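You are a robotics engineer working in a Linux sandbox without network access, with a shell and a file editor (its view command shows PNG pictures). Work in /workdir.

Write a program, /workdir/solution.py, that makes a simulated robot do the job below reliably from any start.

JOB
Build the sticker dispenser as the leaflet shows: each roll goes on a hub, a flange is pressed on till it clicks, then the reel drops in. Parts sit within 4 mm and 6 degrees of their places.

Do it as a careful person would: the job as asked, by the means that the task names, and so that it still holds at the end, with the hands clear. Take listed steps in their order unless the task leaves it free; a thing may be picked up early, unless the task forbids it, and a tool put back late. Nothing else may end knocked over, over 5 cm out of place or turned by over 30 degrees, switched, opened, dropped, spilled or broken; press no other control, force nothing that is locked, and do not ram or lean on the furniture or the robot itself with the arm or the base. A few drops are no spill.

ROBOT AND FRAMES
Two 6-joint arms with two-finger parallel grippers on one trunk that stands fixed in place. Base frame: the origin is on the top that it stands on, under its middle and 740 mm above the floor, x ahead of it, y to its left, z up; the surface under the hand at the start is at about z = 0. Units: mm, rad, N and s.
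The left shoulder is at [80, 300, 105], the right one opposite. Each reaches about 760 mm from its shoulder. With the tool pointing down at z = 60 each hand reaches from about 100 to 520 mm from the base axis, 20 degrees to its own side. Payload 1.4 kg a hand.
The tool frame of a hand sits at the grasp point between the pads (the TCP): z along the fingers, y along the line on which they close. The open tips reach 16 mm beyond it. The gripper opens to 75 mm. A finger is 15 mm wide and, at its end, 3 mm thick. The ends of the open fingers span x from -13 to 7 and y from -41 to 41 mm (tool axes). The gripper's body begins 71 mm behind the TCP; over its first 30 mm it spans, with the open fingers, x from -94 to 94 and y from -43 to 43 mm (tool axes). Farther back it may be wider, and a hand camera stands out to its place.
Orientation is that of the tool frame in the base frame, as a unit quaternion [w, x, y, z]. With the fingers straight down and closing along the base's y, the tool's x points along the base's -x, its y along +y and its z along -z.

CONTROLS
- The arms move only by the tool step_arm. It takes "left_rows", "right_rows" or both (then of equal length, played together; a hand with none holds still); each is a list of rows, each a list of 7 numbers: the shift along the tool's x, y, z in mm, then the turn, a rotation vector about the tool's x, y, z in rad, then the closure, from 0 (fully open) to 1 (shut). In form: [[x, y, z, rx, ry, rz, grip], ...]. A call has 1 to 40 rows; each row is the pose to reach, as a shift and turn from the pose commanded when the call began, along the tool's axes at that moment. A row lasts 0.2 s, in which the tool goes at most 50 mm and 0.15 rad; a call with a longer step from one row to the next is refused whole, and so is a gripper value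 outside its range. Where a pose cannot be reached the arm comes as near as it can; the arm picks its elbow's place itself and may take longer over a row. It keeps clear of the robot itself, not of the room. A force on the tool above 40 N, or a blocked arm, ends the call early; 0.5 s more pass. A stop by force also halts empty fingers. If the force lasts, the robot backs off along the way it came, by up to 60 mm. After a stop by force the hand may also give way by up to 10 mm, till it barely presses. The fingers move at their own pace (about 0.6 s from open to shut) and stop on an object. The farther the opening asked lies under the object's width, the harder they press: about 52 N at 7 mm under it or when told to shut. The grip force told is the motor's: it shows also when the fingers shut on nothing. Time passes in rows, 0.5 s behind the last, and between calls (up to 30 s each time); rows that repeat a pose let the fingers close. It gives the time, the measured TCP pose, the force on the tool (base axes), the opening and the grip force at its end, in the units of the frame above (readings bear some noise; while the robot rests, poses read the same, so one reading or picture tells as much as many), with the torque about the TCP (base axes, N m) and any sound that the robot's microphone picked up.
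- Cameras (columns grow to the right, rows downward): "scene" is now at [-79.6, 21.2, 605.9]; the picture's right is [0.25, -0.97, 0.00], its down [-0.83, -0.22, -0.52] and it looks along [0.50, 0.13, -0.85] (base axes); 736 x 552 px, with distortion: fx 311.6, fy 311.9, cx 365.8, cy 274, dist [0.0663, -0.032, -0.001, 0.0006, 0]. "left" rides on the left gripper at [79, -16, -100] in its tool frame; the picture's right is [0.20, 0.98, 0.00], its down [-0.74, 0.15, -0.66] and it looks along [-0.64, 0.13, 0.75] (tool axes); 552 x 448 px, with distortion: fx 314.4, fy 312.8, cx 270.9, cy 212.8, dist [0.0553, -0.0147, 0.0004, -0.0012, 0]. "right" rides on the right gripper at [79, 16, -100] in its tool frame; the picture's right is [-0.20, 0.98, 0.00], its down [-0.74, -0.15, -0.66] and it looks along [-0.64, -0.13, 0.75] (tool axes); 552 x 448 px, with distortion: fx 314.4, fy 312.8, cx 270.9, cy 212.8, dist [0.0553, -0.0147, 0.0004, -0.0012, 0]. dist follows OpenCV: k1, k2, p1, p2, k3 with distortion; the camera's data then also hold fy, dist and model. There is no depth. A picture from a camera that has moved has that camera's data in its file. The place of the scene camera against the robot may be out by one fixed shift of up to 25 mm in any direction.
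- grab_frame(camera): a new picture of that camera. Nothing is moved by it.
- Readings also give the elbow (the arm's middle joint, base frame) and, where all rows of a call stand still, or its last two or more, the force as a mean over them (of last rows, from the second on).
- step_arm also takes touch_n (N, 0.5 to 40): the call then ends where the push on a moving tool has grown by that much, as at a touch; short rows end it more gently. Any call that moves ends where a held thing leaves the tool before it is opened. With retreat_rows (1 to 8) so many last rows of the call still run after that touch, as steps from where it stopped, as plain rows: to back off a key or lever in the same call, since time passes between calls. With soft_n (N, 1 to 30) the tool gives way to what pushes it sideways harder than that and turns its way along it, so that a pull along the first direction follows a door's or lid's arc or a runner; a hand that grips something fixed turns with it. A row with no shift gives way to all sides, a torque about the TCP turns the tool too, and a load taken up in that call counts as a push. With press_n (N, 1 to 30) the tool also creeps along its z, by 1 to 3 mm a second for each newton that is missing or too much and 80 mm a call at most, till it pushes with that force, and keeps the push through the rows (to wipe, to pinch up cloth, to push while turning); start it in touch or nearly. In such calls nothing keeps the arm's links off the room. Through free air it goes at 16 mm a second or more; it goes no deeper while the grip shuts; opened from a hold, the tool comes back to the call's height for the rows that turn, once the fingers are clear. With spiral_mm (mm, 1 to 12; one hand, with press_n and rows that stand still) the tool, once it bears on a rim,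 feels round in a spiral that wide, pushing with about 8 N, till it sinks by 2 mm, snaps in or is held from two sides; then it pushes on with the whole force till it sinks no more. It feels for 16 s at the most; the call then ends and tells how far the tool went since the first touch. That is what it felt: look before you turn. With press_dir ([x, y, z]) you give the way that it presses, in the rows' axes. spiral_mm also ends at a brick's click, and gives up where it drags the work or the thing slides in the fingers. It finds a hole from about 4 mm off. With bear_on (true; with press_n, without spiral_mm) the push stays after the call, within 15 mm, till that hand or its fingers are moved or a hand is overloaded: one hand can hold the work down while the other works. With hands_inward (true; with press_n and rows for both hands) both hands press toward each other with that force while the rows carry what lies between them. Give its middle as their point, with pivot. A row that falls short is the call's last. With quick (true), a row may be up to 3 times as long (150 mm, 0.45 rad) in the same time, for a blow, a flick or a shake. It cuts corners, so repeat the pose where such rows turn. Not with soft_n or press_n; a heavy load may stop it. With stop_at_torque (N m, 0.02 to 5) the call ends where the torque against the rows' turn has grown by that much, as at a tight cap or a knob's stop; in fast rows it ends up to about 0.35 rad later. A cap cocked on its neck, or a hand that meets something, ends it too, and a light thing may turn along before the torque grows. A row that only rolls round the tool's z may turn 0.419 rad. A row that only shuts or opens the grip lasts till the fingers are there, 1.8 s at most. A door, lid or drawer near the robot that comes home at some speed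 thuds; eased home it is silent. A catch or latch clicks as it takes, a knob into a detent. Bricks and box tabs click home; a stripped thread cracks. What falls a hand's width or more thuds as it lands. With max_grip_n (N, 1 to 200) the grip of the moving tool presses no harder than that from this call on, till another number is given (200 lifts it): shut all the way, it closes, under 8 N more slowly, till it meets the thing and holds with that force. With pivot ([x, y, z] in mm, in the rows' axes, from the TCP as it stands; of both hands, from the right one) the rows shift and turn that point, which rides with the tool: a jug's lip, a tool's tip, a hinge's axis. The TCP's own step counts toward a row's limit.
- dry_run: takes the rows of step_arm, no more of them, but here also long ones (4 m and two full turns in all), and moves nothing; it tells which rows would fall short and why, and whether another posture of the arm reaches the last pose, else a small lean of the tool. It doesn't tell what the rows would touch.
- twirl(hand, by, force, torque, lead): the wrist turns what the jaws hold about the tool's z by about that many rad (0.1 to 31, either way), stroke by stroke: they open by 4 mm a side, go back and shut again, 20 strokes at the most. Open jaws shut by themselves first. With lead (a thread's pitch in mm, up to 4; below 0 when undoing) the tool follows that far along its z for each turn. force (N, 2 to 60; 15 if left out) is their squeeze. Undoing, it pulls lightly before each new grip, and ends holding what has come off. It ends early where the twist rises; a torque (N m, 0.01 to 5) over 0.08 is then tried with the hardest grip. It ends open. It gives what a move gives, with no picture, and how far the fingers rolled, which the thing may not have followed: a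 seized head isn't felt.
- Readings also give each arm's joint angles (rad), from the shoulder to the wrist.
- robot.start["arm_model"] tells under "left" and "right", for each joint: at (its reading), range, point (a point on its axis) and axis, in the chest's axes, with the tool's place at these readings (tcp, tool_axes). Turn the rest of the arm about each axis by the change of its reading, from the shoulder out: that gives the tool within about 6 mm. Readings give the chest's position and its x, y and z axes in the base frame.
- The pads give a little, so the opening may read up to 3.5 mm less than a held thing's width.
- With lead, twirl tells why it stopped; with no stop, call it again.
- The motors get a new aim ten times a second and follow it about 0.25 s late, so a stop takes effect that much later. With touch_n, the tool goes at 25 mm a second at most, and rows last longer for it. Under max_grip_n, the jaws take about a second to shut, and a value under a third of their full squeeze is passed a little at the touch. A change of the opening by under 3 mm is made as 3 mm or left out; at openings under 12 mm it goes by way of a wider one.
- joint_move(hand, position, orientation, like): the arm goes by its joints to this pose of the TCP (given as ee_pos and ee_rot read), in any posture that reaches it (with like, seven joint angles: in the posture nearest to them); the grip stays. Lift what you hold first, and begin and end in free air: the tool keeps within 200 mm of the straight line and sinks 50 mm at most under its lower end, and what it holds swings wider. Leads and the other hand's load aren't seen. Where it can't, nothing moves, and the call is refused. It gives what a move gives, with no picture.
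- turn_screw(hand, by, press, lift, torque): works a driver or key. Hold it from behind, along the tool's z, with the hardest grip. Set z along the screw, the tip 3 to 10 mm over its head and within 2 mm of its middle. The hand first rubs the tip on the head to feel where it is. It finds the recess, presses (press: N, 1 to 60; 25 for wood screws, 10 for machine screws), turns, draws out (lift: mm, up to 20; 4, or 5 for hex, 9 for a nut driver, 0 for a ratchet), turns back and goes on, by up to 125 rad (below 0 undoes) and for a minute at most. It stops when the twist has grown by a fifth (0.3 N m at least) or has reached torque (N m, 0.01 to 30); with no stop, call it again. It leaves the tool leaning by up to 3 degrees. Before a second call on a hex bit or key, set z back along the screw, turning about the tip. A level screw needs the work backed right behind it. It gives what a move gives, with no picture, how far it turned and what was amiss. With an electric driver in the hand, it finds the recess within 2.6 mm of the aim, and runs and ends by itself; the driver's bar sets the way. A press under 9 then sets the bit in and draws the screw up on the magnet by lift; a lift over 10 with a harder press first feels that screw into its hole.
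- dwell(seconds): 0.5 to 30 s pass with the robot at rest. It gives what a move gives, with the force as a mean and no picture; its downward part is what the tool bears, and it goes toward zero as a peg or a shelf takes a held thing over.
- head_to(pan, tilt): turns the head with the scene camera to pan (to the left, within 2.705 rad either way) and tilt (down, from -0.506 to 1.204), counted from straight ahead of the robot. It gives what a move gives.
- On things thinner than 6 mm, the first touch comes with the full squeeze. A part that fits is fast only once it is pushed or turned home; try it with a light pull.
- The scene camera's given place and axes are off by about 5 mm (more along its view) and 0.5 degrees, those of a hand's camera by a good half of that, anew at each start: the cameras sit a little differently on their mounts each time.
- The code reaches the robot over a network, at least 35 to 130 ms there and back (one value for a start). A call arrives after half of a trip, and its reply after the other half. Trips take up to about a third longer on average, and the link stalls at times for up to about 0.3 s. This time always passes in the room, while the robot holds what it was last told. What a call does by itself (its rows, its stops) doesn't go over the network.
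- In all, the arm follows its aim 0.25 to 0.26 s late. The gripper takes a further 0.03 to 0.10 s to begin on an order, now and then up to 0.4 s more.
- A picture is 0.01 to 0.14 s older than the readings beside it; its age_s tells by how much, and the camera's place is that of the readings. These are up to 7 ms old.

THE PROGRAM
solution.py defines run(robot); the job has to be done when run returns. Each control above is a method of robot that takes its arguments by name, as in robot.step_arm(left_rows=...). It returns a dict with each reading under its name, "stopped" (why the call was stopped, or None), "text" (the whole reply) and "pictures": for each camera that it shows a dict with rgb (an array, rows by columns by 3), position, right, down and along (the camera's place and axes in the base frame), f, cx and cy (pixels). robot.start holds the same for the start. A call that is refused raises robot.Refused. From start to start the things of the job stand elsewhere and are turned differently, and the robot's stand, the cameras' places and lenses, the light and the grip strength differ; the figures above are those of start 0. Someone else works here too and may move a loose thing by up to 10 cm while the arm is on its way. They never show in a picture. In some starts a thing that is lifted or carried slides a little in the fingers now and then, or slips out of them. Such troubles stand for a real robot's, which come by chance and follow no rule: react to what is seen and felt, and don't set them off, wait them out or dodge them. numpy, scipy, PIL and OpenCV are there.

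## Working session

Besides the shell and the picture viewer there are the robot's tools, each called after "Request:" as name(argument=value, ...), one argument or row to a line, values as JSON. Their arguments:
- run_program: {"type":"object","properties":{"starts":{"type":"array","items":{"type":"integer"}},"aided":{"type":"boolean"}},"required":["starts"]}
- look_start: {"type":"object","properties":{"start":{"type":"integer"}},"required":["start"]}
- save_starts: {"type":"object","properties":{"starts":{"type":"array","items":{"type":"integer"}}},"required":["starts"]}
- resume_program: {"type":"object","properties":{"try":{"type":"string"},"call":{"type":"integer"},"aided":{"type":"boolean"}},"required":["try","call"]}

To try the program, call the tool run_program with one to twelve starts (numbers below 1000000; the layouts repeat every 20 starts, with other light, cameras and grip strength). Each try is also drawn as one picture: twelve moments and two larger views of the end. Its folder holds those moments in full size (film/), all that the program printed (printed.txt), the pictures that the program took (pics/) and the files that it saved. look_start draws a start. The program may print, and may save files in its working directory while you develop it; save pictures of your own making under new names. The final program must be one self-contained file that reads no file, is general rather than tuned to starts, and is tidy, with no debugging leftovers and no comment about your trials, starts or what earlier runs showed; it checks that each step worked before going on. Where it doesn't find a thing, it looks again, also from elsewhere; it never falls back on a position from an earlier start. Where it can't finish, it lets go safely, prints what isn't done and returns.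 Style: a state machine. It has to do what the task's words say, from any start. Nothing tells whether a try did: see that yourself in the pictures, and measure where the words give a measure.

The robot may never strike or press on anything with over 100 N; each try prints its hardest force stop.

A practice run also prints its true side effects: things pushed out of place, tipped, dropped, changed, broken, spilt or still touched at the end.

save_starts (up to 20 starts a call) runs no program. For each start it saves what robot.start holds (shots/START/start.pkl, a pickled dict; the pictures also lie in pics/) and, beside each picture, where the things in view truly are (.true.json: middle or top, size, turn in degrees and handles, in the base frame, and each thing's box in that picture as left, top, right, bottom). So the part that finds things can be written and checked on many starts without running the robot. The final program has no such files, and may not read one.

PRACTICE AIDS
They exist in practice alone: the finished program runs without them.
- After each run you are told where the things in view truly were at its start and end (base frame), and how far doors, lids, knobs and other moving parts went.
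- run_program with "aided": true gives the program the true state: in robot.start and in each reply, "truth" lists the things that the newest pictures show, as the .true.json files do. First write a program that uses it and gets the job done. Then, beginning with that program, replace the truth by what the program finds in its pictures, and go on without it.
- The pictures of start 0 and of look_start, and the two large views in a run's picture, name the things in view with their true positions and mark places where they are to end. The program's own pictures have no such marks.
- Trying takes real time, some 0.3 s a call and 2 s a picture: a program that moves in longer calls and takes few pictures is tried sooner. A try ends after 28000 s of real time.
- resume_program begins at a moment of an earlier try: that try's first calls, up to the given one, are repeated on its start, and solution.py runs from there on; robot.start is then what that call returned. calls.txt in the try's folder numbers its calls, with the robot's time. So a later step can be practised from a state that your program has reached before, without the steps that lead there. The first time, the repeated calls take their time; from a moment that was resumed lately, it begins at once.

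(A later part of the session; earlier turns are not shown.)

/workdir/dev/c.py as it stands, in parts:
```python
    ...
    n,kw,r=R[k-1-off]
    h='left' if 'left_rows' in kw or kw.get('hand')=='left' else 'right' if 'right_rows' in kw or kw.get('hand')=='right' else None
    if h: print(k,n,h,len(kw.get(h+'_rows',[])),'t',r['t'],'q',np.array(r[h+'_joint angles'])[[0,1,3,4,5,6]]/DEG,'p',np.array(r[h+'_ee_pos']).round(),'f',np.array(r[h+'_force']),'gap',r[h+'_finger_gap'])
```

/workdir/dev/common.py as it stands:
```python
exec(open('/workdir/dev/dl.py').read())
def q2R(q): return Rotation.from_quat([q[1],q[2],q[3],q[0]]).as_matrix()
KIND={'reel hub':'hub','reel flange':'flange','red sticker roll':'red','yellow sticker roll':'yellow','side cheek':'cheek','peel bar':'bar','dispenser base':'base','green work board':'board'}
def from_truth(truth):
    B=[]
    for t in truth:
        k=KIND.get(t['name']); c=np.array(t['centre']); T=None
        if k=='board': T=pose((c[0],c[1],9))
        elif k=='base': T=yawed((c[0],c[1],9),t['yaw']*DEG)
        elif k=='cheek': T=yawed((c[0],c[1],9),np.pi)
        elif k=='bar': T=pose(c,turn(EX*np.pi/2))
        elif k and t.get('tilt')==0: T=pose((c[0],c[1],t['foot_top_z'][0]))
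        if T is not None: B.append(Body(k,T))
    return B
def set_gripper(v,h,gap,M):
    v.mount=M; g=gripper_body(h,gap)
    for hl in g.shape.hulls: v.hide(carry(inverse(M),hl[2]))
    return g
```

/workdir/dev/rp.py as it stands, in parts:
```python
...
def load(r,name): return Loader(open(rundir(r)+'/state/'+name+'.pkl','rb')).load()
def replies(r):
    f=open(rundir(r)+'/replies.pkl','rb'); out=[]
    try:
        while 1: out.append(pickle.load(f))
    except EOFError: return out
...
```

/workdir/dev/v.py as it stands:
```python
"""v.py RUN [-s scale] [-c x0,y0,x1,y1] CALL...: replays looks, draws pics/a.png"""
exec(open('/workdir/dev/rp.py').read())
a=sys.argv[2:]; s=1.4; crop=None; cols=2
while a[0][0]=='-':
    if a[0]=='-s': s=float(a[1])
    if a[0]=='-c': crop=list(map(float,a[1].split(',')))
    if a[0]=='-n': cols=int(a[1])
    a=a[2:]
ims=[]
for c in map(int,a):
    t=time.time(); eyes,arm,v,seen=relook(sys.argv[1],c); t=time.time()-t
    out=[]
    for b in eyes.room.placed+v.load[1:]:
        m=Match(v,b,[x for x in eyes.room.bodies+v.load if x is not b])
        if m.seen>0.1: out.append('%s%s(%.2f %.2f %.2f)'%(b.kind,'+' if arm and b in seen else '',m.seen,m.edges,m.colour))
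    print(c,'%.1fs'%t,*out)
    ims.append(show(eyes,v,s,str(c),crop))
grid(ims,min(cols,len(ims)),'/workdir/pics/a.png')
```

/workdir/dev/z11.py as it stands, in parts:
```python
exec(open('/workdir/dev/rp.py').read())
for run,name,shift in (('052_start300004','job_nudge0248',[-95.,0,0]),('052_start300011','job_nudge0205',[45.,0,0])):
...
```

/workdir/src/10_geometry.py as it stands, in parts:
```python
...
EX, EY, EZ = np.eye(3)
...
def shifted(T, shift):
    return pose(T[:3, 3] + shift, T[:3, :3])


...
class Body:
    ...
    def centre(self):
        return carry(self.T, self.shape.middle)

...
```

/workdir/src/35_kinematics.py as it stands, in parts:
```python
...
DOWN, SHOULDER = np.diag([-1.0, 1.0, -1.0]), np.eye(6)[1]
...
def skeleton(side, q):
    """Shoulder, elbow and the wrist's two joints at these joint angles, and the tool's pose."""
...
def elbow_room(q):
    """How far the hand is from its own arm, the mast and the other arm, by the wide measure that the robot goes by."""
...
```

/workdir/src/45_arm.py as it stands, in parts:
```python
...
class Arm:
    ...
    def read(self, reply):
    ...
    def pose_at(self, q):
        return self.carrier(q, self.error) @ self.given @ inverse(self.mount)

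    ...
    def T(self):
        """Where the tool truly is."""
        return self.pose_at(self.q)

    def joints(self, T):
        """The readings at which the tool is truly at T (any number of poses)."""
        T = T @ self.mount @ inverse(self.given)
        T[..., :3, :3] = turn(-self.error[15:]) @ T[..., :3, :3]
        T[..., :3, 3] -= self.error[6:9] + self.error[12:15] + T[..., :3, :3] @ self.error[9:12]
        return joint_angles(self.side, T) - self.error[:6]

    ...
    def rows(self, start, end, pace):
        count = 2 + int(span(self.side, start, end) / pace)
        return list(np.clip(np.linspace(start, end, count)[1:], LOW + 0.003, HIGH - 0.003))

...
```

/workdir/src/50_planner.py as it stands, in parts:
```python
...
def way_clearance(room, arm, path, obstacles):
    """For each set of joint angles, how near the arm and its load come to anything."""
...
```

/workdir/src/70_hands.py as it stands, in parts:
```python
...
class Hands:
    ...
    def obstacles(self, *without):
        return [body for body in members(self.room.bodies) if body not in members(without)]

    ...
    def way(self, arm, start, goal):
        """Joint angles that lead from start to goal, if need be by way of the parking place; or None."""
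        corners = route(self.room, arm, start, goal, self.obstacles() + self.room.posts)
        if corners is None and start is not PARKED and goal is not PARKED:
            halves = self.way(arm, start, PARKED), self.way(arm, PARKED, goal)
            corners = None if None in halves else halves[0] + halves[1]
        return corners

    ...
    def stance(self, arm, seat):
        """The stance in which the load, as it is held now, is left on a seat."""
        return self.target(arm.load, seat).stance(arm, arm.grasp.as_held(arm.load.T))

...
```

Request:
run_program(
  starts=[300008,300012,300013,300014,300015,300016,300017,300018,300019,300020],
  aided=true,
)

```text
start 300008: the program ran to its end; ended at 1106 s after 643 calls; force stops 0; side effects: none; picture: runs/055_start300008/film.png
truly, at the start (base frame, mm): dispenser base middle [375.0, 30.0, 52.0], turned -90.0 degrees; side cheek middle [440.0, 230.0, 49.0], turned 180.0 degrees; reel hub middle [428.0, 171.0, 28.0], turned -175.0 degrees; yellow sticker roll middle [362.0, -292.0, 30.0], turned -112.0 degrees; side cheek middle [440.0, -170.0, 49.0], turned 180.0 degrees; reel hub middle [411.0, -144.0, 44.0], turned 93.0 degrees; red sticker roll middle [402.0, 346.0, 30.0], turned -128.0 degrees; peel bar middle [254.0, 30.0, 23.0], turned -90.0 degrees; reel flange middle [196.0, 260.0, 11.0], turned 98.0 degrees; reel flange middle [213.0, -189.0, 15.0], turned 63.0 degrees; yellow t-shirt middle [329.0, -528.0, 32.0], its own corners (two of the hem, then the upper outer ends) [[325.0, -449.0, 1.0], [333.0, -521.0, 1.0], [231.0, -577.0, 1.0], [406.0, -473.0, 1.0]], the middle of its top edge [307.0, -612.0, 5.0], 20% lying open; green work board middle [355.0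, 30.0, 12.0], turned -90.0 degrees; sticker dispenser leaflet middle [631.0, 86.0, 133.0], turned -90.0 degrees; duster middle [282.0, 595.0, 20.0], its own corners [[341.0, 618.0, 1.0], [401.0, 563.0, 24.0], [206.0, 548.0, 1.0], [282.0, 695.0, 1.0]], 23% lying open
truly, at the end (base frame, mm): dispenser base middle [375.0, 30.0, 52.0], turned -90.0 degrees; side cheek middle [375.0, 117.0, 55.0], turned -90.0 degrees; reel hub middle [392.0, 77.0, 74.0], turned 0.0 degrees; yellow sticker roll middle [392.0, 77.0, 73.0], turned -1.0 degrees; side cheek middle [375.0, -57.0, 55.0], turned -90.0 degrees; reel hub middle [394.0, -17.0, 74.0], turned 0.0 degrees; red sticker roll middle [394.0, -18.0, 73.0], turned 0.0 degrees; peel bar middle [344.0, 31.0, 49.0], turned -90.0 degrees; reel flange middle [392.0, 105.0, 74.0], turned 0.0 degrees; reel flange middle [393.0, -45.0, 74.0], turned 0.0 degrees; duster middle [282.0, 595.0, 20.0], its own corners [[341.0, 618.0, 1.0], [401.0, 563.0, 24.0], [206.0, 548.0, 1.0], [282.0, 695.0, 1.0]], 23% lying open; yellow t-shirt middle [329.0, -528.0, 32.0], its own corners (two of the hem, then the upper outer ends) [[325.0, -449.0, 1.0], [333.0, -521.0, 1.0], [231.0, -577.0, 1.0], [406.0, -473.0, 1.0]], the middle of its top edge [307.0, -612.0, 5.0], 20% lying open
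Trouble with cheek 1: the load has slipped in the fingers.
Trouble with cheek 2: the load has slipped in the fingers.
Trouble with the hub for the yellow roll: the load has slipped in the fingers.
Trouble with the hub for the yellow roll: the load has slipped in the fingers.
Trouble with the yellow roll: the load has slipped in the fingers.
Trouble with the flange on the yellow roll: the load has slipped in the fingers.
Trouble with the flange on the yellow roll: the load has slipped in the fingers.
The dispenser is built.
calls 643 t 1105.9 real 1266/1659

start 300012: the program ran to its end; ended at 1005 s after 546 calls; force stops 0; side effects: none; picture: runs/055_start300012/film.png
truly, at the start (base frame, mm): dispenser base middle [311.0, 101.0, 52.0], turned 87.0 degrees; side cheek middle [390.0, 280.0, 49.0], turned 180.0 degrees; reel hub middle [326.0, 290.0, 53.0], turned -80.0 degrees; yellow sticker roll middle [301.0, -217.0, 30.0], turned 54.0 degrees; side cheek middle [390.0, -120.0, 49.0], turned 180.0 degrees; reel hub middle [188.0, -109.0, 27.0], turned -21.0 degrees; red sticker roll middle [296.0, 430.0, 28.0], turned 67.0 degrees; peel bar middle [204.0, 80.0, 23.0], turned -90.0 degrees; reel flange middle [195.0, 363.0, 15.0], turned 173.0 degrees; reel flange middle [166.0, -241.0, 15.0], turned 74.0 degrees; yellow t-shirt middle [279.0, -478.0, 32.0], its own corners (two of the hem, then the upper outer ends) [[275.0, -399.0, 1.0], [283.0, -471.0, 1.0], [181.0, -527.0, 1.0], [356.0, -423.0, 1.0]], the middle of its top edge [257.0, -562.0, 5.0], 20% lying open; green work board middle [305.0, 80.0, 12.0], turned -90.0 degrees; sticker dispenser leaflet middle [566.0, 83.0, 133.0], turned -88.0 degrees; duster middle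 [232.0, 645.0, 20.0], its own corners [[291.0, 668.0, 1.0], [351.0, 613.0, 24.0], [156.0, 598.0, 1.0], [232.0, 745.0, 1.0]], 23% lying open
truly, at the end (base frame, mm): dispenser base middle [311.0, 101.0, 52.0], turned 87.0 degrees; side cheek middle [315.0, 188.0, 55.0], turned 87.0 degrees; reel hub middle [132.0, 334.0, 28.0], turned 141.0 degrees; yellow sticker roll middle [290.0, 55.0, 73.0], turned 177.0 degrees; side cheek middle [307.0, 14.0, 55.0], turned 87.0 degrees; reel hub middle [290.0, 55.0, 74.0], turned -3.0 degrees; red sticker roll middle [133.0, 335.0, 28.0], turned -38.0 degrees; peel bar middle [209.0, 80.0, 26.0], turned -87.0 degrees; reel flange middle [150.0, 356.0, 28.0], turned -35.0 degrees; reel flange middle [289.0, 27.0, 74.0], turned 177.0 degrees; yellow t-shirt middle [279.0, -478.0, 32.0], its own corners (two of the hem, then the upper outer ends) [[275.0, -399.0, 1.0], [283.0, -471.0, 1.0], [181.0, -527.0, 1.0], [356.0, -423.0, 1.0]], the middle of its top edge [257.0, -562.0, 5.0], 20% lying open
Trouble with the hub for the yellow roll: the load has slipped in the fingers.
Trouble with the hub for the red roll: the load has slipped in the fingers.
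Trouble with the hub for the red roll: the load has slipped in the fingers.
Trouble with the red reel: the load has slipped in the fingers.
Trouble with the red reel: no way is found.
Trouble with the red reel: no way is found.
Trouble with the red reel: no way is found.
Trouble with the red reel: no way is found.
Not done: the red reel and the steps after it.
calls 546 t 1005.3 real 1182/1482

start 300013: the program ran to its end; ended at 798 s after 503 calls; force stops 0; side effects: none; picture: runs/055_start300013/film.png
truly, at the start (base frame, mm): dispenser base middle [375.0, -270.0, 52.0], turned -90.0 degrees; side cheek middle [440.0, -70.0, 49.0], turned 180.0 degrees; reel hub middle [380.0, -58.0, 53.0], turned -98.0 degrees; yellow sticker roll middle [427.0, -625.0, 27.0], turned -156.0 degrees; side cheek middle [440.0, -470.0, 49.0], turned 180.0 degrees; reel hub middle [380.0, -434.0, 53.0], turned -38.0 degrees; red sticker roll middle [438.0, 121.0, 21.0], turned 7.0 degrees; peel bar middle [254.0, -270.0, 23.0], turned -90.0 degrees; reel flange middle [277.0, 60.0, 15.0], turned 84.0 degrees; reel flange middle [255.0, -454.0, 15.0], turned -73.0 degrees; duster middle [282.0, 295.0, 20.0], its own corners [[341.0, 318.0, 1.0], [401.0, 263.0, 24.0], [206.0, 248.0, 1.0], [282.0, 395.0, 1.0]], 23% lying open; yellow t-shirt middle [329.0, -828.0, 32.0], its own corners (two of the hem, then the upper outer ends) [[325.0, -749.0, 1.0], [333.0, -821.0, 1.0], [231.0, -877.0, 1.0], [406.0, -773.0, 1.0]], the middle of its top edge [307.0, -912.0, 5.0], 20% lying open; green work board middle [355.0, -270.0, 12.0], turned -90.0 degrees
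truly, at the end (base frame, mm): dispenser base middle [375.0, -270.0, 52.0], turned -90.0 degrees; side cheek middle [375.0, -357.0, 55.0], turned -90.0 degrees; reel hub middle [393.0, -224.0, 74.0], turned 180.0 degrees; yellow sticker roll middle [392.0, -224.0, 73.0], turned 180.0 degrees; side cheek middle [375.0, -183.0, 55.0], turned -90.0 degrees; reel hub middle [393.0, -316.0, 74.0], turned 0.0 degrees; red sticker roll middle [393.0, -317.0, 73.0], turned 180.0 degrees; peel bar middle [345.0, -271.0, 49.0], turned -90.0 degrees; reel flange middle [393.0, -344.0, 74.0], turned 0.0 degrees; reel flange middle [393.0, -196.0, 74.0], turned 0.0 degrees; duster middle [282.0, 295.0, 20.0], its own corners [[341.0, 318.0, 1.0], [401.0, 263.0, 24.0], [206.0, 248.0, 1.0], [282.0, 395.0, 1.0]], 23% lying open; yellow t-shirt middle [329.0, -828.0, 32.0], its own corners (two of the hem, then the upper outer ends) [[325.0, -749.0, 1.0], [333.0, -821.0, 1.0], [231.0, -877.0, 1.0], [406.0, -773.0, 1.0]], the middle of its top edge [307.0, -912.0, 5.0], 20% lying open
Trouble with cheek 2: the load has slipped in the fingers.
Trouble with the hub for the yellow roll: the right arm was stopped: dropped.
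Trouble with the flange on the yellow roll: the load has slipped in the fingers.
Trouble with the yellow reel: the left hand does not get to its place.
Trouble with the yellow reel: the left hand does not get to its place.
Trouble with the red roll: the load has slipped in the fingers.
The dispenser is built.
calls 503 t 797.6 real 1092/1332

start 300014: the program ran to its end; ended at 1506 s after 676 calls; force stops 1, the hardest at 40 N; side effects: none; picture: runs/055_start300014/film.png
truly, at the start (base frame, mm): dispenser base middle [375.0, 130.0, 52.0], turned -90.0 degrees; side cheek middle [440.0, 330.0, 49.0], turned 180.0 degrees; reel hub middle [375.0, 322.0, 53.0], turned 162.0 degrees; yellow sticker roll middle [510.0, -142.0, 27.0], turned 24.0 degrees; side cheek middle [440.0, -70.0, 49.0], turned 180.0 degrees; reel hub middle [366.0, -57.0, 53.0], turned 37.0 degrees; red sticker roll middle [261.0, 302.0, 30.0], turned -123.0 degrees; peel bar middle [254.0, 130.0, 23.0], turned -90.0 degrees; reel flange middle [229.0, 528.0, 6.0], turned -29.0 degrees; reel flange middle [197.0, -219.0, 11.0], turned 61.0 degrees; yellow t-shirt middle [329.0, -428.0, 32.0], its own corners (two of the hem, then the upper outer ends) [[325.0, -349.0, 1.0], [333.0, -421.0, 1.0], [231.0, -477.0, 1.0], [406.0, -373.0, 1.0]], the middle of its top edge [307.0, -512.0, 5.0], 20% lying open; green work board middle [355.0, 130.0, 12.0], turned -90.0 degrees; sticker dispenser leaflet middle [631.0, 134.0, 133.0], turned -91.0 degrees; duster middle [282.0, 695.0, 20.0], its own corners [[341.0, 718.0, 1.0], [401.0, 663.0, 24.0], [206.0, 648.0, 1.0], [282.0, 795.0, 1.0]], 23% lying open
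truly, at the end (base frame, mm): dispenser base middle [375.0, 130.0, 52.0], turned -90.0 degrees; side cheek middle [375.0, 217.0, 55.0], turned -90.0 degrees; reel hub middle [334.0, -54.0, 55.0], turned -98.0 degrees; side cheek middle [375.0, 43.0, 55.0], turned -90.0 degrees; red sticker roll middle [261.0, 302.0, 30.0], turned -122.0 degrees; peel bar middle [254.0, 130.0, 23.0], turned -90.0 degrees; duster middle [282.0, 695.0, 20.0], its own corners [[341.0, 718.0, 1.0], [401.0, 663.0, 24.0], [206.0, 648.0, 1.0], [282.0, 795.0, 1.0]], 23% lying open; yellow t-shirt middle [329.0, -428.0, 32.0], its own corners (two of the hem, then the upper outer ends) [[325.0, -349.0, 1.0], [333.0, -421.0, 1.0], [231.0, -477.0, 1.0], [406.0, -373.0, 1.0]], the middle of its top edge [307.0, -512.0, 5.0], 20% lying open
Trouble with the yellow reel: the right arm was stopped: stopped in row 16 (right hand): the force on the tool passed its limit at 40 N (the readings are from after the stop); the commanded pose is now the measured one.
Trouble with the hub for the yellow roll: the load has slipped in the fingers.
Not done: the yellow roll and the steps after it.
calls 676 t 1506.0 real 1274/1941

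start 300015: the program ran to its end; ended at 2193 s after 1033 calls; force stops 0; side effects: none; picture: runs/055_start300015/film.png
truly, at the start (base frame, mm): dispenser base middle [347.0, 50.0, 52.0], turned 3.0 degrees; side cheek middle [390.0, 280.0, 49.0], turned 180.0 degrees; reel hub middle [330.0, 236.0, 53.0], turned -139.0 degrees; yellow sticker roll middle [361.0, -285.0, 26.0], turned 104.0 degrees; side cheek middle [390.0, -120.0, 49.0], turned 180.0 degrees; reel hub middle [285.0, -105.0, 55.0], turned 90.0 degrees; red sticker roll middle [307.0, 452.0, 21.0], turned 8.0 degrees; peel bar middle [204.0, 80.0, 23.0], turned -90.0 degrees; reel flange middle [244.0, 352.0, 15.0], turned 90.0 degrees; reel flange middle [198.0, -204.0, 15.0], turned 45.0 degrees; yellow t-shirt middle [279.0, -478.0, 32.0], its own corners (two of the hem, then the upper outer ends) [[275.0, -399.0, 1.0], [283.0, -471.0, 1.0], [181.0, -527.0, 1.0], [356.0, -423.0, 1.0]], the middle of its top edge [257.0, -562.0, 5.0], 20% lying open; green work board middle [305.0, 80.0, 12.0], turned -90.0 degrees; sticker dispenser leaflet middle [576.0, 71.0, 133.0], turned -91.0 degrees; duster middle [232.0, 645.0, 20.0], its own corners [[291.0, 668.0, 1.0], [351.0, 613.0, 24.0], [156.0, 598.0, 1.0], [232.0, 745.0, 1.0]], 23% lying open
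truly, at the end (base frame, mm): dispenser base middle [347.0, 50.0, 52.0], turned 3.0 degrees; side cheek middle [260.0, 45.0, 55.0], turned 3.0 degrees; reel hub middle [393.0, 71.0, 74.0], turned 94.0 degrees; yellow sticker roll middle [300.0, 65.0, 73.0], turned -87.0 degrees; side cheek middle [434.0, 55.0, 55.0], turned 3.0 degrees; reel hub middle [299.0, 65.0, 74.0], turned -87.0 degrees; red sticker roll middle [392.0, 71.0, 73.0], turned -87.0 degrees; peel bar middle [348.0, 21.0, 49.0], turned -177.0 degrees; reel flange middle [420.0, 73.0, 74.0], turned 94.0 degrees; reel flange middle [271.0, 63.0, 74.0], turned 93.0 degrees; duster middle [232.0, 645.0, 20.0], its own corners [[291.0, 668.0, 1.0], [351.0, 613.0, 24.0], [156.0, 598.0, 1.0], [232.0, 745.0, 1.0]], 23% lying open; yellow t-shirt middle [279.0, -478.0, 32.0], its own corners (two of the hem, then the upper outer ends) [[275.0, -399.0, 1.0], [283.0, -471.0, 1.0], [181.0, -527.0, 1.0], [356.0, -423.0, 1.0]], the middle of its top edge [257.0, -562.0, 5.0], 20% lying open
Trouble with cheek 1: the load has slipped in the fingers.
Trouble with cheek 2: the load has slipped in the fingers.
Trouble with the hub for the yellow roll: the load has slipped in the fingers.
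Trouble with the yellow roll: the load has slipped in the fingers.
Trouble with the hub for the red roll: the load has slipped in the fingers.
Trouble with the red reel: the load has slipped in the fingers.
The dispenser is built.
calls 1033 t 2193.4 real 1971/2842

start 300016: the program ran to its end; ended at 2116 s after 1101 calls; force stops 1, the hardest at 40 N; side effects: reel hub on the floor; sticker roll on the floor; picture: runs/055_start300016/film.png
truly, at the start (base frame, mm): dispenser base middle [375.0, -220.0, 52.0], turned -90.0 degrees; side cheek middle [440.0, -20.0, 49.0], turned 180.0 degrees; reel hub middle [335.0, -35.0, 55.0], turned 90.0 degrees; yellow sticker roll middle [424.0, -557.0, 30.0], turned 39.0 degrees; side cheek middle [440.0, -420.0, 49.0], turned 180.0 degrees; reel hub middle [359.0, -440.0, 53.0], turned 132.0 degrees; red sticker roll middle [364.0, 137.0, 27.0], turned 80.0 degrees; peel bar middle [254.0, -220.0, 23.0], turned -90.0 degrees; reel flange middle [245.0, 75.0, 15.0], turned -178.0 degrees; reel flange middle [212.0, -423.0, 14.0], turned 11.0 degrees; duster middle [282.0, 345.0, 20.0], its own corners [[341.0, 368.0, 1.0], [401.0, 313.0, 24.0], [206.0, 298.0, 1.0], [282.0, 445.0, 1.0]], 23% lying open; yellow t-shirt middle [329.0, -778.0, 32.0], its own corners (two of the hem, then the upper outer ends) [[325.0, -699.0, 1.0], [333.0, -771.0, 1.0], [231.0, -827.0, 1.0], [406.0, -723.0, 1.0]], the middle of its top edge [307.0, -862.0, 5.0], 20% lying open; green work board middle [355.0, -220.0, 12.0], turned -90.0 degrees
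truly, at the end (base frame, mm): dispenser base middle [375.0, -220.0, 52.0], turned -90.0 degrees; side cheek middle [375.0, -307.0, 55.0], turned -90.0 degrees; reel hub middle [393.0, -173.0, 74.0], turned 0.0 degrees; yellow sticker roll middle [392.0, -173.0, 73.0], turned 0.0 degrees; side cheek middle [375.0, -133.0, 55.0], turned -90.0 degrees; reel hub middle [634.0, 1137.0, -721.0], turned 165.0 degrees; peel bar middle [254.0, -220.0, 23.0], turned -90.0 degrees; reel flange middle [365.0, -22.0, 24.0], turned -143.0 degrees; reel flange middle [393.0, -145.0, 74.0], turned 0.0 degrees; duster middle [282.0, 345.0, 20.0], its own corners [[341.0, 368.0, 1.0], [401.0, 313.0, 24.0], [206.0, 298.0, 1.0], [282.0, 445.0, 1.0]], 23% lying open; green work board middle [355.0, -220.0, 12.0], turned -90.0 degrees; yellow t-shirt middle [329.0, -778.0, 32.0], its own corners (two of the hem, then the upper outer ends) [[325.0, -699.0, 1.0], [333.0, -771.0, 1.0], [231.0, -827.0, 1.0], [406.0, -723.0, 1.0]], the middle of its top edge [307.0, -862.0, 5.0], 20% lying open
Trouble with the red reel: the load has slipped in the fingers.
ast):
  File "solution.py", line 2827, in run
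    job.run()
    ~~~~~~~^^
  File "solution.py", line 2428, in run
    self.state = getattr(self, self.state)()
                 ~~~~~~~~~~~~~~~~~~~~~~~~~^^
  File "solution.py", line 2484, in search
    self.hands.look_at(point, arms)
    ~~~~~~~~~~~~~~~~~~^^^^^^^^^^^^^
  File "solution.py", line 2040, in look_at
    self.eyes.look(arm)
    ~~~~~~~~~~~~~~^^^^^
  File "solution.py", line 2794, in logged_look
    seen = look(self, arm)
  File "solution.py", line 1870, in look
    room, view = self.room, arm.picture()
                            ~~~~~~~~~~~^^
  File "solution.py", line 1235, in picture
    view = View(self.robot.grab_frame(camera=self.name)['pictures'][self.name])
                ~~~~~~~~~~~~~~~~~~~~~^^^^^^^^^^^^^^^^^^
  File "solution.py", line 2736, in call
    raise SystemError('too many calls')
SystemError: too many calls

calls 1101 t 2116.4 real 1792/2546

start 300017: the program ran to its end; ended at 1609 s after 1078 calls; force stops 0; side effects: none; picture: runs/055_start300017/film.png
truly, at the start (base frame, mm): dispenser base middle [366.0, 6.0, 52.0], turned 89.0 degrees; side cheek middle [440.0, 230.0, 49.0], turned 180.0 degrees; reel hub middle [331.0, 182.0, 53.0], turned -105.0 degrees; yellow sticker roll middle [404.0, -266.0, 30.0], turned 106.0 degrees; side cheek middle [440.0, -170.0, 49.0], turned 180.0 degrees; reel hub middle [335.0, -155.0, 55.0], turned 90.0 degrees; red sticker roll middle [447.0, 360.0, 30.0], turned 113.0 degrees; peel bar middle [254.0, 30.0, 23.0], turned -90.0 degrees; reel flange middle [208.0, 273.0, 13.0], turned -164.0 degrees; reel flange middle [238.0, -314.0, 14.0], turned -64.0 degrees; yellow t-shirt middle [329.0, -528.0, 32.0], its own corners (two of the hem, then the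 upper outer ends) [[325.0, -449.0, 1.0], [333.0, -521.0, 1.0], [231.0, -577.0, 1.0], [406.0, -473.0, 1.0]], the middle of its top edge [307.0, -612.0, 5.0], 20% lying open; green work board middle [355.0, 30.0, 12.0], turned -90.0 degrees; duster middle [282.0, 595.0, 20.0], its own corners [[341.0, 618.0, 1.0], [401.0, 563.0, 24.0], [206.0, 548.0, 1.0], [282.0, 695.0, 1.0]], 23% lying open; sticker dispenser leaflet middle [621.0, 41.0, 133.0], turned -93.0 degrees
truly, at the end (base frame, mm): dispenser base middle [366.0, 6.0, 52.0], turned 89.0 degrees; side cheek middle [368.0, 93.0, 55.0], turned 89.0 degrees; reel hub middle [349.0, 53.0, 74.0], turned -2.0 degrees; yellow sticker roll middle [347.0, -41.0, 73.0], turned 0.0 degrees; side cheek middle [364.0, -81.0, 55.0], turned 89.0 degrees; reel hub middle [347.0, -41.0, 74.0], turned 180.0 degrees; red sticker roll middle [349.0, 54.0, 73.0], turned 179.0 degrees; peel bar middle [397.0, 5.0, 49.0], turned -91.0 degrees; reel flange middle [349.0, 81.0, 74.0], turned 179.0 degrees; reel flange middle [347.0, -69.0, 74.0], turned 180.0 degrees; duster middle [282.0, 595.0, 20.0], its own corners [[341.0, 618.0, 1.0], [401.0, 563.0, 24.0], [206.0, 548.0, 1.0], [282.0, 695.0, 1.0]], 23% lying open; yellow t-shirt middle [329.0, -528.0, 32.0], its own corners (two of the hem, then the upper outer ends) [[325.0, -449.0, 1.0], [333.0, -521.0, 1.0], [231.0, -577.0, 1.0], [406.0, -473.0, 1.0]], the middle of its top edge [307.0, -612.0, 5.0], 20% lying open
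Trouble with cheek 1: the load has slipped in the fingers.
Trouble with cheek 2: the part was not gripped.
Trouble with cheek 2: the part was not gripped.
Trouble with cheek 2: the part was not gripped.
Trouble with cheek 2: the load has slipped in the fingers.
Trouble with the yellow roll: the load has slipped in the fingers.
Trouble with the red reel: the load has slipped in the fingers.
Trouble with the bar: the load has slipped in the fingers.
The dispenser is built.
calls 1078 t 1609.1 real 2104/2524

start 300018: the program ran to its end; ended at 905 s after 526 calls; force stops 0; side effects: none; picture: runs/055_start300018/film.png
truly, at the start (base frame, mm): dispenser base middle [398.0, 5.0, 52.0], turned -87.0 degrees; side cheek middle [440.0, 230.0, 49.0], turned 180.0 degrees; reel hub middle [385.0, 233.0, 53.0], turned -177.0 degrees; yellow sticker roll middle [468.0, -267.0, 30.0], turned -17.0 degrees; side cheek middle [440.0, -170.0, 49.0], turned 180.0 degrees; reel hub middle [376.0, -184.0, 53.0], turned 53.0 degrees; red sticker roll middle [462.0, 417.0, 21.0], turned 94.0 degrees; peel bar middle [254.0, 30.0, 23.0], turned -90.0 degrees; reel flange middle [234.0, 252.0, 15.0], turned 14.0 degrees; reel flange middle [194.0, -225.0, 11.0], turned 47.0 degrees; yellow t-shirt middle [329.0, -528.0, 32.0], its own corners (two of the hem, then the upper outer ends) [[325.0, -449.0, 1.0], [333.0, -521.0, 1.0], [231.0, -577.0, 1.0], [406.0, -473.0, 1.0]], the middle of its top edge [307.0, -612.0, 5.0], 20% lying open; green work board middle [355.0, 30.0, 12.0], turned -90.0 degrees; duster middle [282.0, 595.0, 20.0], its own corners [[341.0, 618.0, 1.0], [401.0, 563.0, 24.0], [206.0, 548.0, 1.0], [282.0, 695.0, 1.0]], 23%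 lying open; sticker dispenser leaflet middle [628.0, 19.0, 133.0], turned -89.0 degrees
truly, at the end (base frame, mm): dispenser base middle [398.0, 5.0, 52.0], turned -87.0 degrees; side cheek middle [394.0, 92.0, 55.0], turned -87.0 degrees; reel hub middle [418.0, -41.0, 74.0], turned -177.0 degrees; yellow sticker roll middle [414.0, 53.0, 73.0], turned 3.0 degrees; side cheek middle [402.0, -82.0, 55.0], turned -87.0 degrees; reel hub middle [413.0, 52.0, 74.0], turned -177.0 degrees; red sticker roll middle [418.0, -40.0, 73.0], turned 3.0 degrees; peel bar middle [367.0, 3.0, 49.0], turned -87.0 degrees; reel flange middle [412.0, 80.0, 74.0], turned 3.0 degrees; reel flange middle [420.0, -69.0, 74.0], turned -177.0 degrees; duster middle [282.0, 595.0, 20.0], its own corners [[341.0, 618.0, 1.0], [401.0, 563.0, 24.0], [206.0, 548.0, 1.0], [282.0, 695.0, 1.0]], 23% lying open; yellow t-shirt middle [329.0, -528.0, 32.0], its own corners (two of the hem, then the upper outer ends) [[325.0, -449.0, 1.0], [333.0, -521.0, 1.0], [231.0, -577.0, 1.0], [406.0, -473.0, 1.0]], the middle of its top edge [307.0, -612.0, 5.0], 20% lying open
Trouble with cheek 1: the load has slipped in the fingers.
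Trouble with the yellow roll: the load has slipped in the fingers.
Trouble with the yellow roll: the load has slipped in the fingers.
Trouble with the flange on the yellow roll: the load has slipped in the fingers.
Trouble with the red roll: the load has slipped in the fingers.
Trouble with the flange on the red roll: the load has slipped in the fingers.
Trouble with the flange on the red roll: the load has slipped in the fingers.
Trouble with the bar: the load has slipped in the fingers.
The dispenser is built.
calls 526 t 904.5 real 1071/1345

start 300019: the program ran to its end; ended at 629 s after 378 calls; force stops 0; side effects: none; picture: runs/055_start300019/film.png
truly, at the start (base frame, mm): dispenser base middle [389.0, 127.0, 52.0], turned -63.0 degrees; side cheek middle [440.0, 330.0, 49.0], turned 180.0 degrees; reel hub middle [335.0, 315.0, 55.0], turned 90.0 degrees; yellow sticker roll middle [441.0, -280.0, 21.0], turned 169.0 degrees; side cheek middle [440.0, -70.0, 49.0], turned 180.0 degrees; reel hub middle [335.0, -55.0, 55.0], turned 90.0 degrees; red sticker roll middle [443.0, 512.0, 21.0], turned 89.0 degrees; peel bar middle [254.0, 130.0, 23.0], turned -90.0 degrees; reel flange middle [224.0, 392.0, 15.0], turned -52.0 degrees; reel flange middle [124.0, -145.0, 6.0], turned 119.0 degrees; yellow t-shirt middle [329.0, -428.0, 32.0], its own corners (two of the hem, then the upper outer ends) [[325.0, -349.0, 1.0], [333.0, -421.0, 1.0], [231.0, -477.0, 1.0], [406.0, -373.0, 1.0]], the middle of its top edge [307.0, -512.0, 5.0], 20% lying open; green work board middle [355.0, 130.0, 12.0], turned -90.0 degrees; sticker dispenser leaflet middle [628.0, 89.0, 133.0], turned -92.0 degrees; duster middle [282.0, 695.0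, 20.0], its own corners [[341.0, 718.0, 1.0], [401.0, 663.0, 24.0], [206.0, 648.0, 1.0], [282.0, 795.0, 1.0]], 23% lying open
truly, at the end (base frame, mm): dispenser base middle [389.0, 127.0, 52.0], turned -63.0 degrees; side cheek middle [349.0, 204.0, 55.0], turned -63.0 degrees; reel hub middle [426.0, 94.0, 74.0], turned -153.0 degrees; yellow sticker roll middle [384.0, 178.0, 73.0], turned 28.0 degrees; side cheek middle [428.0, 49.0, 55.0], turned -63.0 degrees; reel hub middle [384.0, 178.0, 74.0], turned -152.0 degrees; red sticker roll middle [426.0, 94.0, 73.0], turned 27.0 degrees; peel bar middle [362.0, 113.0, 49.0], turned -63.0 degrees; reel flange middle [438.0, 69.0, 74.0], turned -153.0 degrees; reel flange middle [371.0, 202.0, 74.0], turned -152.0 degrees; duster middle [282.0, 695.0, 20.0], its own corners [[341.0, 718.0, 1.0], [401.0, 663.0, 24.0], [206.0, 648.0, 1.0], [282.0, 795.0, 1.0]], 23% lying open; yellow t-shirt middle [329.0, -428.0, 32.0], its own corners (two of the hem, then the upper outer ends) [[325.0, -349.0, 1.0], [333.0, -421.0, 1.0], [231.0, -477.0, 1.0], [406.0, -373.0, 1.0]], the middle of its top edge [307.0, -512.0, 5.0], 20% lying open
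Trouble with the flange on the yellow roll: the load has slipped in the fingers.
Trouble with the flange on the yellow roll: there is no free way for the right arm.
Trouble with the red roll: the left arm was stopped: dropped.
Trouble with the red reel: the load has slipped in the fingers.
Trouble with the bar: the load has slipped in the fingers.
The dispenser is built.
calls 378 t 629.1 real 770/941

start 300020: the program ran to its end; ended at 800 s after 463 calls; force stops 0; side effects: none; picture: runs/055_start300020/film.png
truly, at the start (base frame, mm): dispenser base middle [375.0, 130.0, 52.0], turned -90.0 degrees; side cheek middle [440.0, 330.0, 49.0], turned 180.0 degrees; reel hub middle [335.0, 315.0, 55.0], turned 90.0 degrees; yellow sticker roll middle [372.0, -219.0, 28.0], turned 35.0 degrees; side cheek middle [440.0, -70.0, 49.0], turned 180.0 degrees; reel hub middle [384.0, -82.0, 53.0], turned -92.0 degrees; red sticker roll middle [393.0, 481.0, 28.0], turned -145.0 degrees; peel bar middle [254.0, 130.0, 23.0], turned -90.0 degrees; reel flange middle [199.0, 389.0, 12.0], turned -93.0 degrees; reel flange middle [168.0, -232.0, 6.0], turned -104.0 degrees; yellow t-shirt middle [329.0, -428.0, 32.0], its own corners (two of the hem, then the upper outer ends) [[325.0, -349.0, 1.0], [333.0, -421.0, 1.0], [231.0, -477.0, 1.0], [406.0, -373.0, 1.0]], the middle of its top edge [307.0, -512.0, 5.0], 20% lying open; green work board middle [355.0, 130.0, 12.0], turned -90.0 degrees; sticker dispenser leaflet middle [615.0, 27.0, 133.0], turned -88.0 degrees; duster middle [282.0, 695.0, 20.0], its own corners [[341.0, 718.0, 1.0], [401.0, 663.0, 24.0], [206.0, 648.0, 1.0], [282.0, 795.0, 1.0]], 23% lying open
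truly, at the end (base frame, mm): dispenser base middle [375.0, 130.0, 52.0], turned -90.0 degrees; side cheek middle [375.0, 217.0, 55.0], turned -90.0 degrees; reel hub middle [393.0, 83.0, 74.0], turned 180.0 degrees; yellow sticker roll middle [393.0, 177.0, 73.0], turned -180.0 degrees; side cheek middle [375.0, 43.0, 55.0], turned -90.0 degrees; reel hub middle [393.0, 177.0, 74.0], turned 0.0 degrees; red sticker roll middle [392.0, 83.0, 73.0], turned 0.0 degrees; peel bar middle [345.0, 132.0, 49.0], turned -90.0 degrees; reel flange middle [393.0, 205.0, 74.0], turned -180.0 degrees; reel flange middle [392.0, 55.0, 74.0], turned 0.0 degrees; yellow t-shirt middle [329.0, -428.0, 32.0], its own corners (two of the hem, then the upper outer ends) [[325.0, -349.0, 1.0], [333.0, -421.0, 1.0], [231.0, -477.0, 1.0], [406.0, -373.0, 1.0]], the middle of its top edge [307.0, -512.0, 5.0], 20% lying open
Trouble with cheek 1: the left arm was stopped: dropped.
Trouble with cheek 2: the left arm was stopped: dropped.
Trouble with the hub for the yellow roll: the load has slipped in the fingers.
Trouble with the bar: the load has slipped in the fingers.
The dispenser is built.
calls 463 t 799.5 real 985/1280
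```

```bash
cd /workdir && for r in 055_start300014 055_start300016; do n=$(grep "passed its limit" runs/$r/notes.txt | head -1 | awk '{print substr($1,2)+0}'); echo $r $n; awk -v a=$((n-13)) -v b=$((n+5)) '{n=substr($1,2)+0; if(n>=a&&n<=b) print}' runs/$r/notes.txt | grep -v "overview\|== \(decide\|plan\)" | cut -c1-190; done; grep -c leant runs/055*/notes.txt | grep -v ":0"
```

```text
055_start300014 179
[166 269s]   look 58 r [ 0.9 -0.1 -1. ] [-0.2  0.  -0.2] bBh
[166 269s] == verify (332/455)
[166 269s] left flange False False true [186.  -40.   73.5] err [ 0.5  0.3 -0.7]
[167 269s] PLAN the yellow reel | hub [336.2 -38.5  55. ] right lean 46 cost 14.52 to [175.   89.1   3. ] board
[167 269s] == take (333/458)
[167 269s] travel right 2
[169 279s]   look 60 r [-0.3  3.3  5.1] [ 0.2 -0.3  0.1] bBh
[169 279s] take miss 36.0 [ 1.7 -2.5 -4. ] [-0.4  0.4  0. ]
[171 281s]   look 61 r [ 1.3 -0.9  0.9] [-0.1 -0.1 -0.2] h
[171 281s] take miss 22 [1.2 1.8 2.5] [ 0.4 -0.4  0.2]
[173 282s]   look 62 r [ 0.2 -0.5  0.5] [ 0.   0.  -0.2] bh
[173 282s] take miss 22 [-0.2  0.2 -0.6] [-0.  -0.1  0.2]
[175 285s] at grasp [-0.2 -0.5 -0.3]
[176 287s] gap 52.4 54 21.4
[178 290s]   look 63 r [-0.3 -0.3  1.3] [ 0.  -0.  -0.1] hbB hub[-2.1 -0.3  2.4]
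[178 290s] == bring (353/481)
[178 290s] travel right 3
[179 294s] REPLY step_arm stopped in row 16 (right hand): the force on the tool passed its limit at 40 N (the readings are from after the stop); the commanded pose is now the measured one th
[179 294s] TROUBLE the right arm was stopped: stopped in row 16 (right hand): the force on the tool passed its limit at 40 N (the readings are from after the stop); the commanded pose is now
[179 294s] == recover (365/494)
[180 298s] REPLY dwell None heard: thud
[180 298s] travel right 1
[183 304s] == search hub? (375/507)
055_start300016 293
[282 454s]   look 93 r [0.4 0.  0.2] [-0.1 -0.2 -0.1] bh
[282 454s] == verify (607/753)
[282 454s] left flange False False true [-185.   -40.    73.5] err [ 0.4  0.4 -0.7]
[283 454s] PLAN the red reel | hub [349.3 -35.6  55. ] right lean 50 cost 9.54 to [ 406.9 -224.2   73.7] base
[283 454s] == take (608/755)
[283 454s] travel right 3
[285 460s]   look 95 r [ 2.3 -2.9 -0.6] [ 0.  -0.2 -0.6] bh
[285 460s] take miss 36.0 [-0.3  2.1  2. ] [ 0.3 -0.   0.3]
[288 463s] at grasp [ 0.6 -0.8  0.7]
[289 466s] gap 52.5 54 22.0
[291 468s]   look 96 r [ 0.6 -0.6 -1. ] [ 0.  -0.3 -0.3] hb hub[-0.3  0.7  1.2]
[291 468s] == bring (622/770)
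[291 468s] travel right 3
[292 471s] DROP the red reel hub [371.3 -91.5 150.1]
[293 472s] REPLY step_arm stopped in row 1 (right hand): the force on the tool passed its limit at 40 N (the readings are from after the stop); the commanded pose is now the measured one hea
[294 476s] REPLY step_arm None heard: thud, thud
[294 476s] TROUBLE the load has slipped in the fingers
[294 476s] == recover (635/783)
[295 480s] travel right 1
[298 486s] == search hub? (642/792)
runs/055_start300014/notes.txt:1
```

```bash
cd /workdir && grep -E "^\[179 " runs/055_start300014/notes.txt | grep REPLY | cut -c170-500; grep leant runs/055_start300014/notes.txt | cut -c1-200; cat > dev/z8.py <<'E'
exec(open('/workdir/dev/rp.py').read())
for run,ks,st in (('055_start300014',(177,179,180),'job_bring0178'),('055_start300016',(290,292,293,294),'job_bring0291')):
  R=replies(run); job=load(run,st); arm=job.arms[1]; room=job.room
  for k in ks:
    n,kw,r=R[k-1]
    q=np.array(r['right_joint angles'])[[0,1,3,4,5,6]]; P,T=skeleton(-1,q+arm.error[:6]); T=arm.pose_at(q)
    print(k,n,len(kw.get('right_rows',[])),T[:3,3].round(),T[:3,2].round(1),T[:3,0].round(1),q.round(2).tolist(),P[2:].round().tolist(),r['right_force'],r['right_finger_gap'],r['text'].splitlines()[-1][-150:] if r['stopped'] else '')
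  print([(b.kind,b.centre.round()) for b in room.placed])
  plan=job.current; stance=job.hands.stance(arm,plan.seat); over=arm.joints(shifted(stance.T,EZ*(plan.seat.depth+12)))-SHOULDER*0.08
  cs=job.hands.way(arm,arm.q,over); path=[]; last=arm.q
  for c in cs: path+=arm.rows(last,c,28); last=c
  obs=job.hands.obstacles()+room.posts
  print(np.array(cs).round(2).tolist())
  for k,q in enumerate(path[:20]):
    if k>7 and k%2: print(k,arm.pose_at(q)[:3,3].round(),way_clearance(room,arm,[q],obs),round(elbow_room(q).item()),min((round(way_clearance(room,arm,[q],[o])[0]),o.kind) for o in obs))
E
python3 dev/z8.py
```

```text
w the measured one the left upper arm leant on something, up to 35 N / heard: thud, thud, thud, thud / stopped in row 16 (right hand): the force on the tool passed its limit at 40 N (the readings are from after the stop
[179 294s] REPLY step_arm stopped in row 16 (right hand): the force on the tool passed its limit at 40 N (the readings are from after the stop); the commanded pose is now the measured one the left upp
177 step_arm 8 [339. -44.  75.] [-0.2  0.7 -0.7] [-0.2  0.7  0.7] [0.29, 0.27, 2.05, 0.72, 0.74, 1.66] [[356.0, -208.0, 236.0], [358.0, -208.0, 162.0]] [1.0, -0.7, -3.2] 52.4 
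179 step_arm 26 [261.  45. 138.] [-0.1  0.6 -0.8] [-1.   0.1  0.2] [0.74, 0.17, 1.76, 0.82, 1.0, 1.06] [[291.0, -88.0, 335.0], [307.0, -72.0, 265.0]] [4.3, 1.7, 1.8] 62.4 row 16 (right hand): the force on the tool passed its limit at 40 N (the readings are from after the stop); the commanded pose is now the measured one
180 dwell 0 [257.  44. 135.] [-0.2  0.5 -0.8] [-1.   0.1  0.3] [0.74, 0.17, 1.77, 0.83, 1.0, 1.07] [[290.0, -86.0, 333.0], [306.0, -71.0, 262.0]] [0.7, 0.5, 0.5] 0.0 
[('base', array([375., 146.,  51.])), ('bar', array([254., 146.,  23.])), ('red', array([260., 318.,  30.])), ('hub', array([373., 339.,  53.])), ('flange', array([226., 545.,   6.]))]
[[0.29, 0.02, 2.05, 0.72, 0.74, 1.66], [1.18, 0.31, 1.49, 1.08, 1.32, 0.63], [1.18, 0.43, 1.49, 1.08, 1.32, 0.63]]
9 [283.  13. 137.] [29.7] 202 (30, 'arm')
11 [266.  25. 134.] [30.] 194 (30, 'arm')
13 [248.  37. 130.] [30.] 178 (30, 'arm')
15 [230.  47. 128.] [30.] 162 (30, 'arm')
17 [213.  55. 125.] [30.] 138 (30, 'arm')
19 [195.  62. 123.] [30.] 115 (30, 'arm')
290 step_arm 7 [344. -32.  73.] [ 0.7 -0.4 -0.7] [ 0.6 -0.3  0.8] [1.17, 0.56, 1.69, 1.09, 2.45, -1.35] [[218.0, 56.0, 222.0], [214.0, 47.0, 148.0]] [0.1, -0.2, -1.8] 52.5 
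292 step_arm 9 [ 369. -109.  188.] [ 0.5 -0.1 -0.8] [ 0.5 -0.8  0.4] [0.89, 0.07, 1.7, 1.13, 2.1, -1.41] [[246.0, -77.0, 379.0], [260.0, -60.0, 309.0]] [2.3, 4.6, 2.2] 52.5 
293 step_arm 2 [ 365. -126.  191.] [ 0.5 -0.2 -0.8] [ 0.5 -0.7  0.5] [0.88, 0.06, 1.71, 1.18, 2.14, -1.39] [[246.0, -80.0, 380.0], [258.0, -65.0, 309.0]] [-0.2, -1.3, 0.9] 75.0  row 1 (right hand): the force on the tool passed its limit at 40 N (the readings are from after the stop); the commanded pose is now the measured one
294 step_arm 2 [ 367. -122.  190.] [ 0.5 -0.2 -0.8] [ 0.5 -0.7  0.5] [0.89, 0.07, 1.7, 1.17, 2.14, -1.39] [[247.0, -78.0, 379.0], [259.0, -63.0, 308.0]] [0.7, -2.0, -0.4] 0.0 
[('base', array([ 389., -221.,   51.])), ('bar', array([ 268., -221.,   23.]))]
[[1.17, 0.14, 1.69, 1.09, 2.45, -1.35], [-0.11, -0.21, 1.8, 1.15, 0.88, -1.68], [-0.11, 0.04, 1.8, 1.15, 0.88, -1.68]]
9 [ 377. -125.  184.] [30.] 177 (30, 'arm')
11 [ 384. -152.  177.] [30.] 174 (30, 'arm')
13 [ 388. -176.  175.] [30.] 171 (30, 'arm')
15 [ 389. -198.  177.] [30.] 168 (30, 'arm')
17 [ 389. -218.  184.] [30.] 166 (30, 'arm')
19 [ 388. -237.  195.] [30.] 163 (30, 'arm')
```

```bash
cd /workdir && for r in runs/052* runs/055*; do python3 - $r <<'E'
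import sys,re
t=open(sys.argv[1]+'/notes.txt').read().splitlines(); num=lambda l:int(l[1:].split()[0])
drops=[num(l) for l in t if ' DROP ' in l]
real=[num(l) for l in t if 'TROUBLE' in l and ('slipped' in l or 'stopped' in l) and not any(0<=num(l)-d<=3 for d in drops)]
if real: print(sys.argv[1],real)
E
done; grep -l "slipped" runs/047*/printed.txt runs/048*/printed.txt | while read f; do echo $f; grep Trouble $f | sort | uniq -c; done; python3 dev/v.py 055_start300014 -s 1 -n 2 173 178 | cut -c1-100; cp pics/a.png /tmp/a1.png; python3 dev/v.py 055_start300016 -s 1 -n 2 285 291 | cut -c1-100; python3 -c "
import cv2,numpy as np
cv2.imwrite('pics/a.png',np.vstack([cv2.imread('/tmp/a1.png'),cv2.imread('pics/a.png')]))"
```

```text
runs/052_start300001 [544]
runs/052_start300003 [389]
runs/052_start300009 [239]
runs/052_start300010 [402]
runs/055_start300008 [104]
runs/055_start300014 [179]
runs/047_start246813/printed.txt
      2 Trouble with the bar: the bar has slipped in the fingers.
      1 Trouble with the red reel: the hub has slipped in the fingers.
runs/047_start480001/printed.txt
      2 Trouble with the red roll: the red has slipped in the fingers.
runs/047_start917734/printed.txt
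      1 Trouble with the bar: the bar has slipped in the fingers.
runs/048_start917734/printed.txt
      1 Trouble with the red roll: the red has slipped in the fingers.
173 0.4s base+(0.11 0.74 0.91) hub+(1.00 0.67 0.95)
178 0.6s base+(0.17 0.83 0.76) bar+(0.18 0.52 0.77) hub+(1.00 0.76 0.98)
doubt 0.0 0.0 0.0
285 1.1s bar(0.14 0.05 0.02) hub(1.00 0.03 0.56)
doubt 0.0 0.0 0.0
291 1.1s base(0.29 0.06 0.22) bar(0.33 0.06 0.00) hub(1.00 0.15 0.27)Traceback (most recent call last):
  File "<string>", line 3, in <module>
    cv2.imwrite('pics/a.png',np.vstack([cv2.imread('/tmp/a1.png'),cv2.imread('pics/a.png')]))
                             ~~~~~~~~~^^^^^^^^^^^^^^^^^^^^^^^^^^^^^^^^^^^^^^^^^^^^^^^^^^^^^^
    return _nx.concatenate(arrs, 0, dtype=dtype, casting=casting)
           ~~~~~~~~~~~~~~~^^^^^^^^^^^^^^^^^^^^^^^^^^^^^^^^^^^^^^^
ValueError: all the input array dimensions except for the concatenation axis must match exactly, but along dimension 1, the array at index 0 has size 1104 and the array at index 1 has size 1472
```

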